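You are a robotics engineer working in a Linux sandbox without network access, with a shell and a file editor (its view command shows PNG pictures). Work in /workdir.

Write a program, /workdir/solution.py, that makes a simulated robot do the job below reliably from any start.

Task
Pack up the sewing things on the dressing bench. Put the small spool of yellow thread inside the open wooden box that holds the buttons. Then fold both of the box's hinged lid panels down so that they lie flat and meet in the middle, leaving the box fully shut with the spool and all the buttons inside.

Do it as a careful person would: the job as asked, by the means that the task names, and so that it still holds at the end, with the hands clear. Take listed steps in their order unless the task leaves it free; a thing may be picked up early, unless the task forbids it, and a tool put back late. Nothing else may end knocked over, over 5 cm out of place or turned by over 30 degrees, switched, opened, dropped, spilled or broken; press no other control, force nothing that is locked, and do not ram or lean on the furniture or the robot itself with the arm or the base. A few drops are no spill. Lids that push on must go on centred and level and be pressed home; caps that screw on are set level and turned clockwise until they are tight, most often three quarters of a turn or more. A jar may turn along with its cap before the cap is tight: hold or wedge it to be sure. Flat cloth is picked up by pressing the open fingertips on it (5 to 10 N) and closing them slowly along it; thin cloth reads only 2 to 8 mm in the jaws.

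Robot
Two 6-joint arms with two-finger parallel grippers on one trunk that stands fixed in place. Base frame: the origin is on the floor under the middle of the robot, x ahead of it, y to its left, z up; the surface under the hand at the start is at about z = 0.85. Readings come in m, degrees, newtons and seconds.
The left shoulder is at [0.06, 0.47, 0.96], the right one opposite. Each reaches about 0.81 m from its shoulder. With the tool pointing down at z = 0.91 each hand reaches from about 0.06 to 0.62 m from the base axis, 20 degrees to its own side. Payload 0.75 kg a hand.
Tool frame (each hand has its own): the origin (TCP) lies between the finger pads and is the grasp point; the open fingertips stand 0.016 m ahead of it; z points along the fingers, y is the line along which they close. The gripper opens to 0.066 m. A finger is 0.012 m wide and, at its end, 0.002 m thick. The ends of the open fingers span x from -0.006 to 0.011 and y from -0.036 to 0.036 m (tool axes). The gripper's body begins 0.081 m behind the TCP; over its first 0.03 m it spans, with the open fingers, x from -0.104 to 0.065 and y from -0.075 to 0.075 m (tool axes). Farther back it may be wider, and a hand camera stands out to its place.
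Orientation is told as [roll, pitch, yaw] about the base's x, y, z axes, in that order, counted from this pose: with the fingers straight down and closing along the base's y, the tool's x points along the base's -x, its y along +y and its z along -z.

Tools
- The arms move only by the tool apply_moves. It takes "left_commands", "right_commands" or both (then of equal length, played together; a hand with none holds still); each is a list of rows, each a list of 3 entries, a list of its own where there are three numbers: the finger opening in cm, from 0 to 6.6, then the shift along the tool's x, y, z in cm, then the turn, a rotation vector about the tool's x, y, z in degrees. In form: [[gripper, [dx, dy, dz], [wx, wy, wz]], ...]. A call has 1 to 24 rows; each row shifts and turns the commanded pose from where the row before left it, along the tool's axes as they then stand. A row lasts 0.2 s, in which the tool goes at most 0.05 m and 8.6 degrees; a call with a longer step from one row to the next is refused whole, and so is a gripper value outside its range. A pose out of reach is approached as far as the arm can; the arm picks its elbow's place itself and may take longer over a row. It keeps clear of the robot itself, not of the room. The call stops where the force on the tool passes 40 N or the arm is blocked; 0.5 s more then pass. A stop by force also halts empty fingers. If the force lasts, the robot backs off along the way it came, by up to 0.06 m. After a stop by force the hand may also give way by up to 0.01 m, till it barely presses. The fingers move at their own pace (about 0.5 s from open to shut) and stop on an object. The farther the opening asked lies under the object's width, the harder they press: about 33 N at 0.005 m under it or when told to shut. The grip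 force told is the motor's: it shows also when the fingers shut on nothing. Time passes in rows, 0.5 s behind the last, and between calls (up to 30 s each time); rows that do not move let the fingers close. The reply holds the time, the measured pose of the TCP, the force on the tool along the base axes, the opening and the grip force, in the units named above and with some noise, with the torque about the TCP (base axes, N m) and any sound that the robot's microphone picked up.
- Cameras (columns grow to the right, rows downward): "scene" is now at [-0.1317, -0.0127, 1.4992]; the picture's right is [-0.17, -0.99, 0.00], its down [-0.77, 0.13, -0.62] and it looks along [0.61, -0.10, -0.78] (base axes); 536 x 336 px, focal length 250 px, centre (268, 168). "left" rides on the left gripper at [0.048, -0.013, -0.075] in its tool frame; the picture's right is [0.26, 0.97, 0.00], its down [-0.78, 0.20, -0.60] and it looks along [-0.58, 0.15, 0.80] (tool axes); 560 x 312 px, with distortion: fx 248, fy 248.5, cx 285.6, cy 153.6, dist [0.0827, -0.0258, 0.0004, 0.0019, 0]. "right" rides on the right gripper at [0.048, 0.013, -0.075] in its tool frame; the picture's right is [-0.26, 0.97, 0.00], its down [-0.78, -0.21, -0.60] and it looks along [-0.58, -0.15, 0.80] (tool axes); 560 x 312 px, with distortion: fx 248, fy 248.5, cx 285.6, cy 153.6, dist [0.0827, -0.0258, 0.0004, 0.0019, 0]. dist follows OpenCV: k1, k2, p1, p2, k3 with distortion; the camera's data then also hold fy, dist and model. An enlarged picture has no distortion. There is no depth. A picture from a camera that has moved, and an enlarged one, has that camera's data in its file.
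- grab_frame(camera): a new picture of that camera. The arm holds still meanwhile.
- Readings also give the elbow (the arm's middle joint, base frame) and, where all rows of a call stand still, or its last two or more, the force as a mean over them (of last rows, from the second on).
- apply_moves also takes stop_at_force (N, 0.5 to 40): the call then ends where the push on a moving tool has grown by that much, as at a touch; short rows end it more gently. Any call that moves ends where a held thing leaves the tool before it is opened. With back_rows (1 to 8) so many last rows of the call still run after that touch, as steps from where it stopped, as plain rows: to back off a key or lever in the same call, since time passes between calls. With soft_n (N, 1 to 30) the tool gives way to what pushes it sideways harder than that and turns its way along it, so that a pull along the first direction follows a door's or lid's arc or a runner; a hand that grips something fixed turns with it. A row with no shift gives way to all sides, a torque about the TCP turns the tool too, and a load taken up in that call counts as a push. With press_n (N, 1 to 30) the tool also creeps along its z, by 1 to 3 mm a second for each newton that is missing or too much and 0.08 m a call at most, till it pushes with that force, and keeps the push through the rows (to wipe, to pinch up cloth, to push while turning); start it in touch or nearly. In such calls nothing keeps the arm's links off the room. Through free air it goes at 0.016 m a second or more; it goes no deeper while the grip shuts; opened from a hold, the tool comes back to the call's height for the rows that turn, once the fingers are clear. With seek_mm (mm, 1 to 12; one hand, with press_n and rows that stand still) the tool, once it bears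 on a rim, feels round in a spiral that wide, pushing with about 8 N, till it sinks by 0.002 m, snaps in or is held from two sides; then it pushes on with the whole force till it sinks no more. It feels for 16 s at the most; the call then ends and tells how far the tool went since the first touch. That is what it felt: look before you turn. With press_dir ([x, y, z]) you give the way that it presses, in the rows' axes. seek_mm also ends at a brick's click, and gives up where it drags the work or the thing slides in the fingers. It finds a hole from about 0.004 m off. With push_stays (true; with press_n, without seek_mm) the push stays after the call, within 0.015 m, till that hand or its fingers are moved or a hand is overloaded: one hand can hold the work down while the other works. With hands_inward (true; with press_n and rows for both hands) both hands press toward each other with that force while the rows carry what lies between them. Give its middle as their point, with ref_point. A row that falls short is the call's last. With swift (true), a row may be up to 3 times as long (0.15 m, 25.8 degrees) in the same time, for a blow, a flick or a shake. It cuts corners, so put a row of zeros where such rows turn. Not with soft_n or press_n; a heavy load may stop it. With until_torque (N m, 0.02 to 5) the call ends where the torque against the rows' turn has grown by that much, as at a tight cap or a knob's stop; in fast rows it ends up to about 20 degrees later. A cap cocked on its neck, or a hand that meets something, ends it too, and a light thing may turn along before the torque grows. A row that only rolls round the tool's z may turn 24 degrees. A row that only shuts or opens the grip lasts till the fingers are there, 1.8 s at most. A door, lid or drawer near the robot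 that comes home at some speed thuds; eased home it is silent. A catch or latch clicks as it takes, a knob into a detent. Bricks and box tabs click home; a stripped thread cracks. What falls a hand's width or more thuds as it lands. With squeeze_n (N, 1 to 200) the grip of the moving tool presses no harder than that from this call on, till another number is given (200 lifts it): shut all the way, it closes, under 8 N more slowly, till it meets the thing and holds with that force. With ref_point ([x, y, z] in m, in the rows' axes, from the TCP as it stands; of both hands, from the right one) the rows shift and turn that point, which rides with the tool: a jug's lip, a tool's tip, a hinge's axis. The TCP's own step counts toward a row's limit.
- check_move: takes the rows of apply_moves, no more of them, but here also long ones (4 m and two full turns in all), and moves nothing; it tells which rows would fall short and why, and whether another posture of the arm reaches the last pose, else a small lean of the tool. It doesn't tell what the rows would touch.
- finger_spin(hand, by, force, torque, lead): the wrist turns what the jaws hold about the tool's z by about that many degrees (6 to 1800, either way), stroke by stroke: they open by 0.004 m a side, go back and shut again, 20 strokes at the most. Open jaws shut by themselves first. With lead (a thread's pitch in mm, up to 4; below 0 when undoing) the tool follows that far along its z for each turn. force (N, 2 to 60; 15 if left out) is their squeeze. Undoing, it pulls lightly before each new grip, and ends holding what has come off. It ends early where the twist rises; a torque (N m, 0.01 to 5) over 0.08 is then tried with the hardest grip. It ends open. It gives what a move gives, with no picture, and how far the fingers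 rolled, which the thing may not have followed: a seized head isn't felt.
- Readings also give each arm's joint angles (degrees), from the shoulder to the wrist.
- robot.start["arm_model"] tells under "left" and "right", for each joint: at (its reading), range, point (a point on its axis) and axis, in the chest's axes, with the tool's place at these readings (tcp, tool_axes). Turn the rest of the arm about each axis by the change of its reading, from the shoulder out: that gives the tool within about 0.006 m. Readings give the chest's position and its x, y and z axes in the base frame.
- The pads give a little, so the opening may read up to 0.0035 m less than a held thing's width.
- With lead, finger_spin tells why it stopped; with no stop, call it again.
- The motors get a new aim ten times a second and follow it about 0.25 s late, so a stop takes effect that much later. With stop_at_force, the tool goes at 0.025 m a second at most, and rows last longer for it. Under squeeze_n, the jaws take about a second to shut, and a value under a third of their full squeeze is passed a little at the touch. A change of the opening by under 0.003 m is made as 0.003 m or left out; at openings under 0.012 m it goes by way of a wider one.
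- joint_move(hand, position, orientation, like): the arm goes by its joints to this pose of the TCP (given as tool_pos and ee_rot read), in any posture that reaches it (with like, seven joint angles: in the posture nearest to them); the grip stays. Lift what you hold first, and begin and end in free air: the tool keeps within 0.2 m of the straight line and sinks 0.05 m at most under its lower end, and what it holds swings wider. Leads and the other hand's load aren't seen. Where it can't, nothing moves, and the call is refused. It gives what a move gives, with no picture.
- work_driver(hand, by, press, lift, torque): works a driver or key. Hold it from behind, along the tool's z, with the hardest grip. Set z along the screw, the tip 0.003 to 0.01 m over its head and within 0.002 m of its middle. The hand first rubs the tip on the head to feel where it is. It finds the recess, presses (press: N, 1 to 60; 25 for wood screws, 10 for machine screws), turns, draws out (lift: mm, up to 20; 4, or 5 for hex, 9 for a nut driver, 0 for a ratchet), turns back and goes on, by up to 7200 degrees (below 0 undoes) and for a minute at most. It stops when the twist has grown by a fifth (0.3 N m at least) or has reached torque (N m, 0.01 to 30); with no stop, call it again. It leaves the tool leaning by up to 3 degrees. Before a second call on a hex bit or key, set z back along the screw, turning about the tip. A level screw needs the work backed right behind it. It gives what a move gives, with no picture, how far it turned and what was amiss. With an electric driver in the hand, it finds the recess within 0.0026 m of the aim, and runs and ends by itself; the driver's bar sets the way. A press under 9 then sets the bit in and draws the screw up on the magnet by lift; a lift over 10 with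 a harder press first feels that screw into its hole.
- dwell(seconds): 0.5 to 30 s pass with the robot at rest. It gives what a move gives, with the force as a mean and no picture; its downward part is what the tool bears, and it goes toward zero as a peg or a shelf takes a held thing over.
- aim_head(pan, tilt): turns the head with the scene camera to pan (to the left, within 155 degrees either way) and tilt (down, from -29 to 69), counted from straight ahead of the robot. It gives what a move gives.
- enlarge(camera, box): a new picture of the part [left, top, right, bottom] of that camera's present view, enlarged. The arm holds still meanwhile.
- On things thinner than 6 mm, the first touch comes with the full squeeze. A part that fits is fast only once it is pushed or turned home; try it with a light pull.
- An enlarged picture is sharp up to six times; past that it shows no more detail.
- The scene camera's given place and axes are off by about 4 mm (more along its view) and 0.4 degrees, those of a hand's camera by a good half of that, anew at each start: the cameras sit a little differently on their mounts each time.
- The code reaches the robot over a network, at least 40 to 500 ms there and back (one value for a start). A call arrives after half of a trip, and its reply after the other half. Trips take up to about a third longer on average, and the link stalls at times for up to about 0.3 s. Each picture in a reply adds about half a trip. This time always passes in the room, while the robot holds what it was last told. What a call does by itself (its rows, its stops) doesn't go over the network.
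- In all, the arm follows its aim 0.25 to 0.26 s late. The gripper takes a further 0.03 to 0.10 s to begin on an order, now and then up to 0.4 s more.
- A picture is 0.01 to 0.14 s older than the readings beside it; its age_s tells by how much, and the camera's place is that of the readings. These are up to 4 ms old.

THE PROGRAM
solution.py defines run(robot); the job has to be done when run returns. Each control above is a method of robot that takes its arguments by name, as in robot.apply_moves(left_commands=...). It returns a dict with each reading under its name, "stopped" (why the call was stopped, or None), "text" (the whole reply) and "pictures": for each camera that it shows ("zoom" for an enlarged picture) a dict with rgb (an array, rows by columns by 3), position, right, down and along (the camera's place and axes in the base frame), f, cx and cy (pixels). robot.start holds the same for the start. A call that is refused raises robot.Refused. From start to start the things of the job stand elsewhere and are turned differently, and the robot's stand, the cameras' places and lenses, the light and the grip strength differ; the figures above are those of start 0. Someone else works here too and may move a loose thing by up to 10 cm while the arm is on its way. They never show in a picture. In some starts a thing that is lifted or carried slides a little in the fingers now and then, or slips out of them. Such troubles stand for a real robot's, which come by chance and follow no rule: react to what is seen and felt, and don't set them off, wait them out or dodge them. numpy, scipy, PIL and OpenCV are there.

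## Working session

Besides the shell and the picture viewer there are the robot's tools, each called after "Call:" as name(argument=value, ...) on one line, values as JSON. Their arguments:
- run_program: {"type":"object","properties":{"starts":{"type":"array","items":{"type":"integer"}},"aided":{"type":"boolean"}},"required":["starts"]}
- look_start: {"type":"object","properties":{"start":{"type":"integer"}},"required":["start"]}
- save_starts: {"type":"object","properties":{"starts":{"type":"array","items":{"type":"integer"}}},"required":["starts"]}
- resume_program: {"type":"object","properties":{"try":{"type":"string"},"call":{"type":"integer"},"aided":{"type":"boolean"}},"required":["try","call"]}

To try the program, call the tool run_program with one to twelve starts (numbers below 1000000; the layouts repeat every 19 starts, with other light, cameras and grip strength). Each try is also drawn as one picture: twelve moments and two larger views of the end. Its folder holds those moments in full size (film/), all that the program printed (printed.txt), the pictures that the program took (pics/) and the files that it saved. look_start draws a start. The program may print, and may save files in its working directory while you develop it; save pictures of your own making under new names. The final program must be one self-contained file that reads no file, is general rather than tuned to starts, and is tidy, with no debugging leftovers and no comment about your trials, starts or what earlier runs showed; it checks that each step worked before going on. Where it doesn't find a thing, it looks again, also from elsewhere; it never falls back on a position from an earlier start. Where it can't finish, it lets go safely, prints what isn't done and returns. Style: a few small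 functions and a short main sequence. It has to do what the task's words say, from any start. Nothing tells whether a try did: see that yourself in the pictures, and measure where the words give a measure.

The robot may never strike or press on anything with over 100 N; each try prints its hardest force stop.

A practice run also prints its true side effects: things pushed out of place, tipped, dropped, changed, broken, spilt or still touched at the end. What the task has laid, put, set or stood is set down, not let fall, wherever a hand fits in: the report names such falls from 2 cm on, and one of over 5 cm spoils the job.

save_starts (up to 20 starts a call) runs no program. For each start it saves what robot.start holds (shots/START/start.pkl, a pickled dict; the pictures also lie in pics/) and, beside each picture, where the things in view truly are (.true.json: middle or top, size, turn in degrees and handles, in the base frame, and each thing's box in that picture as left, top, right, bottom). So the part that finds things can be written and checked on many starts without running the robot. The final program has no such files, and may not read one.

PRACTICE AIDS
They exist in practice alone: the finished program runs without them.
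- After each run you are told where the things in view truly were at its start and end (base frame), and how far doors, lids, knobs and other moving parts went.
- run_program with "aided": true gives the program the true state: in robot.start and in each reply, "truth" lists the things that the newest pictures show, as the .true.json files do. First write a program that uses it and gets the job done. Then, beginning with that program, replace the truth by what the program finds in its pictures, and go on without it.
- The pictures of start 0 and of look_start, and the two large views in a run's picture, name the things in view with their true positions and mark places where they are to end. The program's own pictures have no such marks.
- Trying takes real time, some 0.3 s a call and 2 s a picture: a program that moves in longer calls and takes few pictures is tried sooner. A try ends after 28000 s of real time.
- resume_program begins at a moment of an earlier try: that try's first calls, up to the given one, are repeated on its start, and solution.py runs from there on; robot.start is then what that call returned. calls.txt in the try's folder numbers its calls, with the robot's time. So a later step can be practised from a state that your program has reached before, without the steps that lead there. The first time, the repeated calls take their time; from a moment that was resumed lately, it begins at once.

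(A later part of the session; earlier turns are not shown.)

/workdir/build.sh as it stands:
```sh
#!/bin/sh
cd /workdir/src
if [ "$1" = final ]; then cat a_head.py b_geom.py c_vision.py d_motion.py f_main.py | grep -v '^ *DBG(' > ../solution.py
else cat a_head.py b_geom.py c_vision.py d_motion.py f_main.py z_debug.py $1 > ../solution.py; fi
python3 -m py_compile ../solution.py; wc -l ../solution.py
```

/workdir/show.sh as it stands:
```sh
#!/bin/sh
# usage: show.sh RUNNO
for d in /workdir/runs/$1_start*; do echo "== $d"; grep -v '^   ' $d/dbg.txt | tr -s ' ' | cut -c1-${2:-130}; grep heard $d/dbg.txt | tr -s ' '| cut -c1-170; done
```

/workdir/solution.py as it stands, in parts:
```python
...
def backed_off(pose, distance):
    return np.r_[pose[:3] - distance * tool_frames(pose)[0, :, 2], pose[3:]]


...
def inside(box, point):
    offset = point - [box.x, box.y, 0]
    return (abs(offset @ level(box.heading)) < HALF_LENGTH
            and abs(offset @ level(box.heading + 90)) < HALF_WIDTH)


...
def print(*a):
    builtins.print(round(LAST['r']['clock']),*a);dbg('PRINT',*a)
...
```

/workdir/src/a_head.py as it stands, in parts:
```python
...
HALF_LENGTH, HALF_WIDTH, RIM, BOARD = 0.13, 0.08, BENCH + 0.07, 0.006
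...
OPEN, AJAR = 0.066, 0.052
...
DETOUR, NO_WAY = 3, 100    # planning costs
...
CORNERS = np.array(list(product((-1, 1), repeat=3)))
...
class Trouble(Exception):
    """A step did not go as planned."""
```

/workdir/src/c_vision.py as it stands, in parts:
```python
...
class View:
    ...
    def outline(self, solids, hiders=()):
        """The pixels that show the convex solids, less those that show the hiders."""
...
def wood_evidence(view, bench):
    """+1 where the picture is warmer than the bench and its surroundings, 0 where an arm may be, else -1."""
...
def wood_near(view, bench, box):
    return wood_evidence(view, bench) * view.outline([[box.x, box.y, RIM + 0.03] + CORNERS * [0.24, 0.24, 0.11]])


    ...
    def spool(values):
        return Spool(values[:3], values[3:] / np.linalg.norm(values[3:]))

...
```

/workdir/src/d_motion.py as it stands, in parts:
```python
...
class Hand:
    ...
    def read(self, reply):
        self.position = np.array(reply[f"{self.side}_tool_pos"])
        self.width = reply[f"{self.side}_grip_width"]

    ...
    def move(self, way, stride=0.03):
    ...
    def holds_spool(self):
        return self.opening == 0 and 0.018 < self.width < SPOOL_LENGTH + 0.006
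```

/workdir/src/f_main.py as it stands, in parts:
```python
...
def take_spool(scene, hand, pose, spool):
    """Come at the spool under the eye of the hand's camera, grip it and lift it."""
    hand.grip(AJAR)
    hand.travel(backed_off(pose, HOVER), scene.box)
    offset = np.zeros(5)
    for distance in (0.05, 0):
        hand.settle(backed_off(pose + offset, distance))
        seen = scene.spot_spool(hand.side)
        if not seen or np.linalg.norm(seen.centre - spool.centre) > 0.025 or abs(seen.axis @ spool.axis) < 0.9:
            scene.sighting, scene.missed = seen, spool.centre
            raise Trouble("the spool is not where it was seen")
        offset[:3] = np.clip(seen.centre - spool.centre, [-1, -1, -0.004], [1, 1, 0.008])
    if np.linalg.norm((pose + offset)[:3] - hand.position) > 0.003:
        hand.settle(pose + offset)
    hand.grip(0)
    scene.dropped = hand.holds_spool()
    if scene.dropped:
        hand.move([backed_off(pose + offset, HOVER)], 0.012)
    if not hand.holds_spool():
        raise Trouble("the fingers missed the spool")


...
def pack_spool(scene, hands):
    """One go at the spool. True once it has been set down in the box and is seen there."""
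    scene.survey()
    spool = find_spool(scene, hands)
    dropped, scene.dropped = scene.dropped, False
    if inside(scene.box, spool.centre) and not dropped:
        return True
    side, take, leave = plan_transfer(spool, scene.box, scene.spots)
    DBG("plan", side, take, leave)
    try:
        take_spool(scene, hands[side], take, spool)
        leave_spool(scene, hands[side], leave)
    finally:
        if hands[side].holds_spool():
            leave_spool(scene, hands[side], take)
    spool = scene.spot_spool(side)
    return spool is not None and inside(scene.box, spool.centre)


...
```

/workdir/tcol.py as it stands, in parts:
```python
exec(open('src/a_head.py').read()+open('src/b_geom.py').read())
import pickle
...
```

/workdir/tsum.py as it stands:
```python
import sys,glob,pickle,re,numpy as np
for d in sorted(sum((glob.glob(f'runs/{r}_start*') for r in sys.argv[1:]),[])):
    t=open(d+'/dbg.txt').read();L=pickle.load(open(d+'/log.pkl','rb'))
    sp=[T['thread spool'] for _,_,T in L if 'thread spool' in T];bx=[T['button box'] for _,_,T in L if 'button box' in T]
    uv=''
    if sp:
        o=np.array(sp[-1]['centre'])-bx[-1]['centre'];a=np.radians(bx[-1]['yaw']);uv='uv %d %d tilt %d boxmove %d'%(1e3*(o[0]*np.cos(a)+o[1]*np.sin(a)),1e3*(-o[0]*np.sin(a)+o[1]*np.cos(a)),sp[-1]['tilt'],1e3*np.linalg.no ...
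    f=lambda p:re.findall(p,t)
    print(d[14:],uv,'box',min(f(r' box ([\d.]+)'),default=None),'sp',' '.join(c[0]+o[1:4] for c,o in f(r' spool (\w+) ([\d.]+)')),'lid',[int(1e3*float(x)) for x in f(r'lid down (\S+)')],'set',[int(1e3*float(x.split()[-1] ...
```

```bash
cd /workdir && ./show.sh 018 130 | grep -v 'spool [a-z]* 0\.\| box 0' ; python3 tsum.py 018
```

```text
== /workdir/runs/018_start154
7.7 #3 plan right [ 0.258 -0.281 0.884 103.57 10. ] [ 0.381 -0.062 0.89 31.788 10. ]
HARNESS box shifted
32.8 #6 check 0.865 0.411 [ 0.382 -0.062 95.875 100. 100. ] err [ 5.8 -3.5 0.9]
38.4 #7 check 0.853 0.852 [ 0.382 -0.062 94.375 100. 100. ] err [ 5.8 -3.5 -0.6]
56.5 #7 set down [ 0.002 0.002 -0.005]
PRINT Starting over: the box has been moved.
64.8 #11 plan right [ 0.263 -0.279 0.885 103.302 10. ] [ 0.381 -0.062 0.891 31.793 10. ]
86.9 #14 check 0.853 0.852 [ 0.381 -0.062 95.375 100. 100. ] err [ 4.9 -3.3 0.4]
105.0 #14 set down [ 0.003 0. -0.003]
114.5 #17 lid left 0
HARNESS box shifted
121.6 #18 check 0.856 0.567 [ 0.381 -0.063 94.625 100. 100. ] err [ 5.1 -4.4 -0.4]
PRINT Starting over: the box has been moved.
127.2 #20 lid left 0
133.9 #21 check 0.862 0.86 [ 0.383 -0.062 94.625 100. 100. ] err [ 6.9 -3.2 -0.4]
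162.7 #21 lid down 0.0
170.7 #23 lid right 1
176.7 #24 check 0.912 0.903 [ 0.383 -0.064 94.5 0. 100. ] err [ 7.5 -4.6 -0.5]
203.6 #24 lid down 0.002
210.3 #26 raised 0.877 0.902
PRINT Done: the spool is in the box and both lids are shut.
== /workdir/runs/018_start161
7.5 #3 plan right [ 0.384 -0.425 0.882 7.881 10. ] [ 0.311 0.021 0.888 52.926 10. ]
HARNESS box shifted
33.7 #6 check 0.842 0.348 [ 0.329 -0.012 113.75 100. 100. ] err [12. -0.6 -1.2]
44.0 #7 check 0.866 0.866 [ 0.327 -0.012 114.5 100. 100. ] err [10. -0.6 -0.5]
68.7 #7 set down [ 0.005 -0. 0.002]
PRINT Starting over: the box has been moved.
75.3 #11 plan right [ 0.4 -0.426 0.881 7.402 10. ] [ 0.311 0.021 0.887 52.956 10. ]
105.8 #14 check 0.822 0.822 [ 0.326 -0.012 115.375 100. 100. ] err [ 9. -0.6 0.4]
122.6 #14 set down [0. 0.003 0.014]
132.0 #17 lid left 0
HARNESS box shifted
138.8 #18 check 0.851 0.619 [ 0.328 -0.012 113.875 100. 100. ] err [11.2 -0.6 -1.1]
PRINT Starting over: the box has been moved.
144.2 #20 lid left 0
150.6 #21 check 0.86 0.86 [ 0.326 -0.011 114.375 100. 100. ] err [ 9. -0.3 -0.6]
178.8 #21 lid down -0.002
186.4 #23 lid right 1
192.5 #24 check 0.915 0.914 [ 0.329 -0.012 114.375 0. 100. ] err [12.1 -0.8 -0.6]
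217.3 #24 lid down 0.004
224.3 #26 raised 0.897 0.921
PRINT Done: the spool is in the box and both lids are shut.
 175.7 l [ 0.272 -0.001 0.934 -65.778 0. ] lag [-1. 0. 7.] w 0.0 F [-1.2, 0.0, 5.0] ['heard: thud']
 214.1 r [ 0.3 -0.059 0.94 59.747 0. ] lag [ 2. -0. 6.] w 0.0 F [0.1, 0.0, 7.8] ['heard: thud']
154 uv -1 -7 tilt 0 boxmove 0 box 0.885 sp s.93 r.93 r.95 s.93 r.93 r.94 r.91 lid [0, 2] set [-5, -3] thud 0 raised [0.025] chk 0.45
161 uv 32 -8 tilt 9 boxmove 0 box 0.877 sp s.96 r.93 r.95 s.96 r.94 r.94 r.89 lid [-2, 4] set [2, 14] thud 2 raised [0.024] chk 0.49
```

```bash
cd /workdir && awk '/105.8 #14/,/122.6 #14/' runs/018_start161/dbg.txt | tr -s ' ' | cut -c1-120;  awk '/150.6 #21/,/178.8 #21/' runs/018_start161/dbg.txt | tr -s ' ' | cut -c1-120; awk '/192.5 #24/,/217.3 #24/' runs/018_start161/dbg.txt | tr -s ' ' | cut -c1-120; grep -A3 'plan right' runs/018_start161/dbg.txt | head -0; grep 'spool right' runs/018_start161/dbg.txt | tr -s ' '
```

```text
105.8 #14 check 0.822 0.822 [ 0.326 -0.012 115.375 100. 100. ] err [ 9. -0.6 0.4]
 108.2 r [ 0.308 0.017 0.92 52.956 10. ] lag [-0. 1. 9.] w 0.0273 F [0.7, 2.6, 6.8] 
 109.2 r [ 0.307 0.015 0.917 52.956 10. ] lag [ 1. -1. 5.] w 0.0273 F [2.1, 6.3, 5.1] 
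 110.2 r [ 0.306 0.016 0.922 52.956 10. ] lag [ 1. -3. -0.] w 0.0273 F [-7.5, -16.2, -3.5] 
 111.2 r [ 0.305 0.018 0.927 52.956 10. ] lag [ 2. -3. 0.] w 0.0273 F [-9.4, -18.4, -3.8] 
 112.8 r [ 0.31 0.024 0.901 52.956 10. ] lag [ 1. -3. 5.] w 0.0273 F [-3.7, -9.0, 2.5] 
 114.4 r [ 0.31 0.024 0.898 52.956 10. ] lag [ 1. -2. 5.] w 0.0273 F [-3.3, -5.6, 3.2] 
 116.0 r [ 0.31 0.024 0.895 52.956 10. ] lag [ 1. -1. 6.] w 0.0273 F [-1.1, -4.7, 3.6] 
 117.6 r [ 0.31 0.024 0.892 52.956 10. ] lag [2. 0. 9.] w 0.0273 F [-0.4, -1.0, 8.8] 
 119.2 r [ 0.31 0.024 0.889 52.956 10. ] lag [ 2. 1. 12.] w 0.0273 F [-4.0, -8.4, 5.9] 
 120.2 r [ 0.31 0.024 0.892 52.956 10. ] lag [2. 0. 9.] w 0.0273 F [-5.5, -12.1, 2.1] 
 122.6 r [ 0.31 0.024 0.892 52.956 10. ] lag [1. 0. 9.] w 0.0524 F [-2.5, -3.1, 0.4] 
122.6 #14 set down [0. 0.003 0.014]
150.6 #21 check 0.86 0.86 [ 0.326 -0.011 114.375 100. 100. ] err [ 9. -0.3 -0.6]
 156.8 l [ 0.27 0.004 0.981 -65.779 0. ] lag [-2. 2. 7.] w 0.0 F [-3.8, 8.7, 0.4] 
 158.0 l [ 0.272 -0.001 0.967 -65.778 0. ] lag [-1. 1. 8.] w 0.0 F [1.2, -1.8, 5.9] 
 159.7 l [ 0.272 -0.001 0.964 -65.778 0. ] lag [-1. 0. 8.] w 0.0 F [0.6, -1.9, 6.4] 
 161.3 l [ 0.272 -0.001 0.961 -65.778 0. ] lag [-1. 0. 7.] w 0.0 F [2.4, -5.2, 5.3] 
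 162.9 l [ 0.272 -0.001 0.958 -65.778 0. ] lag [-1. 0. 6.] w 0.0 F [1.6, -3.3, 5.7] 
 164.5 l [ 0.272 -0.001 0.955 -65.778 0. ] lag [-1. 1. 6.] w 0.0 F [-1.9, 5.2, 3.1] 
 166.0 l [ 0.272 -0.001 0.952 -65.778 0. ] lag [-1. 0. 7.] w 0.0 F [2.7, -2.8, 5.8] 
 167.6 l [ 0.272 -0.001 0.949 -65.778 0. ] lag [-1. 0. 7.] w 0.0 F [1.7, -3.7, 5.2] 
 169.2 l [ 0.272 -0.001 0.946 -65.778 0. ] lag [-1. -0. 6.] w 0.0 F [-3.8, 7.7, 1.0] 
 170.8 l [ 0.272 -0.001 0.943 -65.778 0. ] lag [-1. -0. 6.] w 0.0 F [1.8, -3.5, 5.9] 
 172.4 l [ 0.272 -0.001 0.94 -65.778 0. ] lag [-1. 0. 5.] w 0.0 F [1.7, -4.9, 6.0] 
 174.0 l [ 0.272 -0.001 0.937 -65.778 0. ] lag [-1. -0. 6.] w 0.0 F [2.1, -3.2, 7.3] 
 175.7 l [ 0.272 -0.001 0.934 -65.778 0. ] lag [-1. 0. 7.] w 0.0 F [-1.2, 0.0, 5.0] ['heard: thud']
 177.2 l [ 0.272 -0.001 0.931 -65.778 0. ] lag [-1. 0. 9.] w 0.0 F [1.1, -2.8, 11.8] 
 178.8 l [ 0.272 -0.001 0.928 -65.778 0. ] lag [-1. 0. 12.] w 0.0 F [4.6, -10.3, 17.4] 
178.8 #21 lid down -0.002
192.5 #24 check 0.915 0.914 [ 0.329 -0.012 114.375 0. 100. ] err [12.1 -0.8 -0.6]
 198.6 r [ 0.302 -0.064 0.981 59.176 0. ] lag [ 3. -1. 8.] w 0.0 F [2.4, 2.8, 6.8] 
 199.8 r [ 0.3 -0.059 0.967 59.747 0. ] lag [ 3. -2. 8.] w 0.0 F [1.7, 0.4, 5.2] 
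 201.4 r [ 0.3 -0.059 0.964 59.747 0. ] lag [ 2. -1. 9.] w 0.0 F [1.6, 2.0, 6.3] 
 203.1 r [ 0.3 -0.059 0.961 59.747 0. ] lag [ 2. -1. 7.] w 0.0 F [1.6, 4.1, 6.2] 
 204.6 r [ 0.3 -0.059 0.958 59.747 0. ] lag [ 2. -1. 8.] w 0.0 F [1.3, 2.2, 6.7] 
 206.2 r [ 0.3 -0.059 0.955 59.747 0. ] lag [ 2. -0. 8.] w 0.0 F [1.6, 3.1, 6.6] 
 207.8 r [ 0.3 -0.059 0.952 59.747 0. ] lag [ 2. -1. 6.] w 0.0 F [1.2, 3.1, 7.6] 
 209.4 r [ 0.3 -0.059 0.949 59.747 0. ] lag [ 2. -0. 6.] w 0.0 F [0.7, 0.8, 4.3] 
 210.9 r [ 0.3 -0.059 0.946 59.747 0. ] lag [2. 0. 7.] w 0.0 F [2.3, 3.0, 6.2] 
 212.6 r [ 0.3 -0.059 0.943 59.747 0. ] lag [2. 0. 6.] w 0.0 F [1.0, 0.1, 6.6] 
 214.1 r [ 0.3 -0.059 0.94 59.747 0. ] lag [ 2. -0. 6.] w 0.0 F [0.1, 0.0, 7.8] ['heard: thud']
 215.8 r [ 0.3 -0.059 0.937 59.747 0. ] lag [ 2. -0. 9.] w 0.0 F [2.4, 3.7, 12.7] 
 217.3 r [ 0.3 -0.059 0.934 59.747 0. ] lag [ 2. -0. 12.] w 0.0 F [5.8, 8.7, 19.1] 
217.3 #24 lid down 0.004
15.6 #4 spool right 0.937 [ 0.375 -0.427 0.878 0. 0. 1. ] err [-1. -2. 6.] tilt 0 171.0
19.8 #5 spool right 0.952 [ 0.375 -0.425 0.876 0. 0. 1. ] err [-1. -0. 4.] tilt 0 171.0
83.3 #12 spool right 0.945 [ 0.39 -0.427 0.879 0. 0. 1. ] err [-1. -2. 7.] tilt 0 -177.0
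88.5 #13 spool right 0.944 [ 0.39 -0.426 0.876 0. 0. 1. ] err [-1. -1. 4.] tilt 0 -177.0
125.0 #15 spool right 0.898 [0.316 0.026 0.88 0. 0. 1. ] err [5. 4. 0.] tilt 9 -126.0
```

```bash
cd /workdir && ./build.sh final && awk 'length>112 {print FILENAME": "FNR": "length}' solution.py; python3 -m pyflakes solution.py 2>&1 | head; grep -n -i 'dbg\|truth\|pickle\|open(\|harness\|start [0-9]' solution.py; sed -n 14,36p solution.py; grep -n '^# ---' -B2 solution.py; sed -n '/^class Scene/,/def survey/p;/^def look_at/,/^def take_spool/p' solution.py
```

```text
783 ../solution.py
solution.py: 401: 113
python3.13: No module named pyflakes

BENCH = 0.85
HALF_LENGTH, HALF_WIDTH, RIM, BOARD = 0.13, 0.08, BENCH + 0.07, 0.006
SPOOL_RADIUS, SPOOL_LENGTH = 0.015, 0.044
THREAD_RADIUS, THREAD_LENGTH = 0.013, 0.034
SHOULDER = {"left": np.array([0.06, 0.47, 0.96]), "right": np.array([0.06, -0.47, 0.96])}
UPPER_ARM, FOREARM, WRIST, FINGERTIP, REACH = 0.306, 0.3, 0.2, 0.016, 0.59
LID_OPEN = 100
OPEN, AJAR = 0.066, 0.052
HOVER = 0.09
DETOUR, NO_WAY = 3, 100    # planning costs
LEANS = {0: 0.5, 10: 0, 18: 0.05, 26: 0.2, 35: 0.35, 44: 0.55, 53: 2}   # with their planning costs
UP = np.array([0.0, 0.0, 1.0])
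DOWN_FRAME = np.diag([-1.0, 1.0, -1.0])
CORNERS = np.array(list(product((-1, 1), repeat=3)))
GRID_STEP = 0.005
GRID = np.dstack(np.mgrid[0.1:0.6:GRID_STEP, -0.7:0.7:GRID_STEP, BENCH:1:1][..., 0])   # points on the bench

Box = namedtuple("Box", "x y heading lids")   # lids: opening angles of lid 0 and lid 1
Spool = namedtuple("Spool", "centre axis")
first = itemgetter(0)


39-
40-
41:# ---------------------------------------------------------------- shapes
--
115-
116-
117:# ---------------------------------------------------------------- planning
--
278-
279-
280:# ---------------------------------------------------------------- seeing
--
554-                      key=lambda point: np.linalg.norm(point - likely))
555-
556:# ---------------------------------------------------------------- moving
--
644-
645-
646:# ---------------------------------------------------------------- the job
class Scene:
    """What the robot knows of the box, the bench and the spool, and how it looks for them."""

    def __init__(self, robot):
        self.robot = robot
        self.box = self.spots = self.bench = self.front = None
        self.last_seen = None   # where any camera last saw the spool
        self.sighting = None    # where a hand last saw the spool, if not where it was expected
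        self.missed = np.zeros(3)   # where a hand last expected it in vain
        self.dropped = False    # whether the spool was lifted and not set down again

    def survey(self):
def look_at(scene, hands, point, rises):
    """The spool, if a hand's camera sees it from above this point."""
    side, pose = plan_look(point, scene.box, rises)
    for hand in hands.values():
        if hand.side != side:
            hand.withdraw(scene.box)
    hands[side].grip(OPEN)
    hands[side].travel(pose, scene.box)
    return scene.spot_spool(side)


def find_spool(scene, hands):
    """Look from the head; failing that, search with the hands' cameras and take a closer look."""
    spool, scene.sighting = scene.sighting or scene.spot_spool("scene"), None
    if spool and np.linalg.norm(spool.centre - scene.missed) > 0.02:
        return spool
    for point in scene.hiding_places():
        spool = look_at(scene, hands, point, [0.24])
        if spool:
            spool = look_at(scene, hands, spool.centre, [0.12, 0.18, 0.24]) or spool
            clear_hands(scene, hands)
            return spool
    raise Trouble("the spool is not to be seen")


def take_spool(scene, hand, pose, spool):
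```

```bash
cd /workdir && python3 - <<'E'
def sub(f,a,b):
    s=open(f).read(); assert s.count(a)==1,(f,a,s.count(a)); open(f,'w').write(s.replace(a,b))
f='src/c_vision.py'
sub(f,'''        self.last_seen = None   # where any camera last saw the spool
        self.sighting = None    # where a hand last saw the spool, if not where it was expected
        self.missed = np.zeros(3)   # where a hand last expected it in vain
        self.dropped = False    # whether the spool was lifted and not set down again
''','''        self.last_seen = None       # where any camera last saw the spool
        self.missed = np.zeros(3)   # where a hand last expected it in vain
        self.sighting = None        # the spool as that hand saw it instead
        self.handled = False        # whether it has been gripped at all
        self.dropped = False        # whether it was lifted and not set down again
''')
sub(f,'''    return wood_evidence(view, bench) * view.outline([[box.x, box.y, RIM + 0.03] + CORNERS * [0.24, 0.24, 0.11]])
''','''    surroundings = [box.x, box.y, RIM + 0.03] + CORNERS * [0.24, 0.24, 0.11]
    return wood_evidence(view, bench) * view.outline([surroundings])
''')
s=open(f).read().rstrip('\n')+'\n';open(f,'w').write(s)
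s=open('src/d_motion.py').read().lstrip('\n');open('src/d_motion.py','w').write('\n\n'+s)
f='src/f_main.py'
sub(f,'''    scene.dropped = hand.holds_spool()
    if scene.dropped:
        hand.move([backed_off(pose + offset, HOVER)], 0.012)
    if not hand.holds_spool():
        raise Trouble("the fingers missed the spool")
''','''    if hand.holds_spool():
        scene.handled = scene.dropped = True
        hand.move([backed_off(pose + offset, HOVER)], 0.012)
    if not hand.holds_spool():
        raise Trouble("the fingers do not hold the spool")
''')
sub(f,'''    if inside(scene.box, spool.centre) and not dropped:''','''    if inside(scene.box, spool.centre) and scene.handled and not dropped:''')
sub('src/a_head.py','''OPEN, AJAR = 0.066, 0.052
HOVER = 0.09
''','''OPEN, AJAR = 0.066, 0.052   # finger openings
HOVER = 0.09                # length of the straight run to and from a grip
''')
sub('src/a_head.py','DETOUR, NO_WAY = 3, 100    # planning costs','DETOUR, NO_WAY = 3, 100     # planning costs')
E
./build.sh final; grep -n '^# ---' -B2 solution.py | grep -c -- '-$'; python3 - <<'E'
import ast,re
s=open('/workdir/solution.py').read();t=ast.parse(s)
names=[n.name for n in ast.walk(t) if isinstance(n,(ast.FunctionDef,ast.ClassDef))]+[x.id for n in t.body if isinstance(n,ast.Assign) for x in ast.walk(n.targets[0]) if isinstance(x,ast.Name)]+[a.asname or a.name for n in t.body if isinstance(n,(ast.Import,ast.ImportFrom)) for a in n.names]
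print('unused:',[n for n in names if len(re.findall(r'\b'+n+r'\b',s))<2])
E
cp solution.py final_v1.py
```

```text
786 ../solution.py
14
unused: []
```

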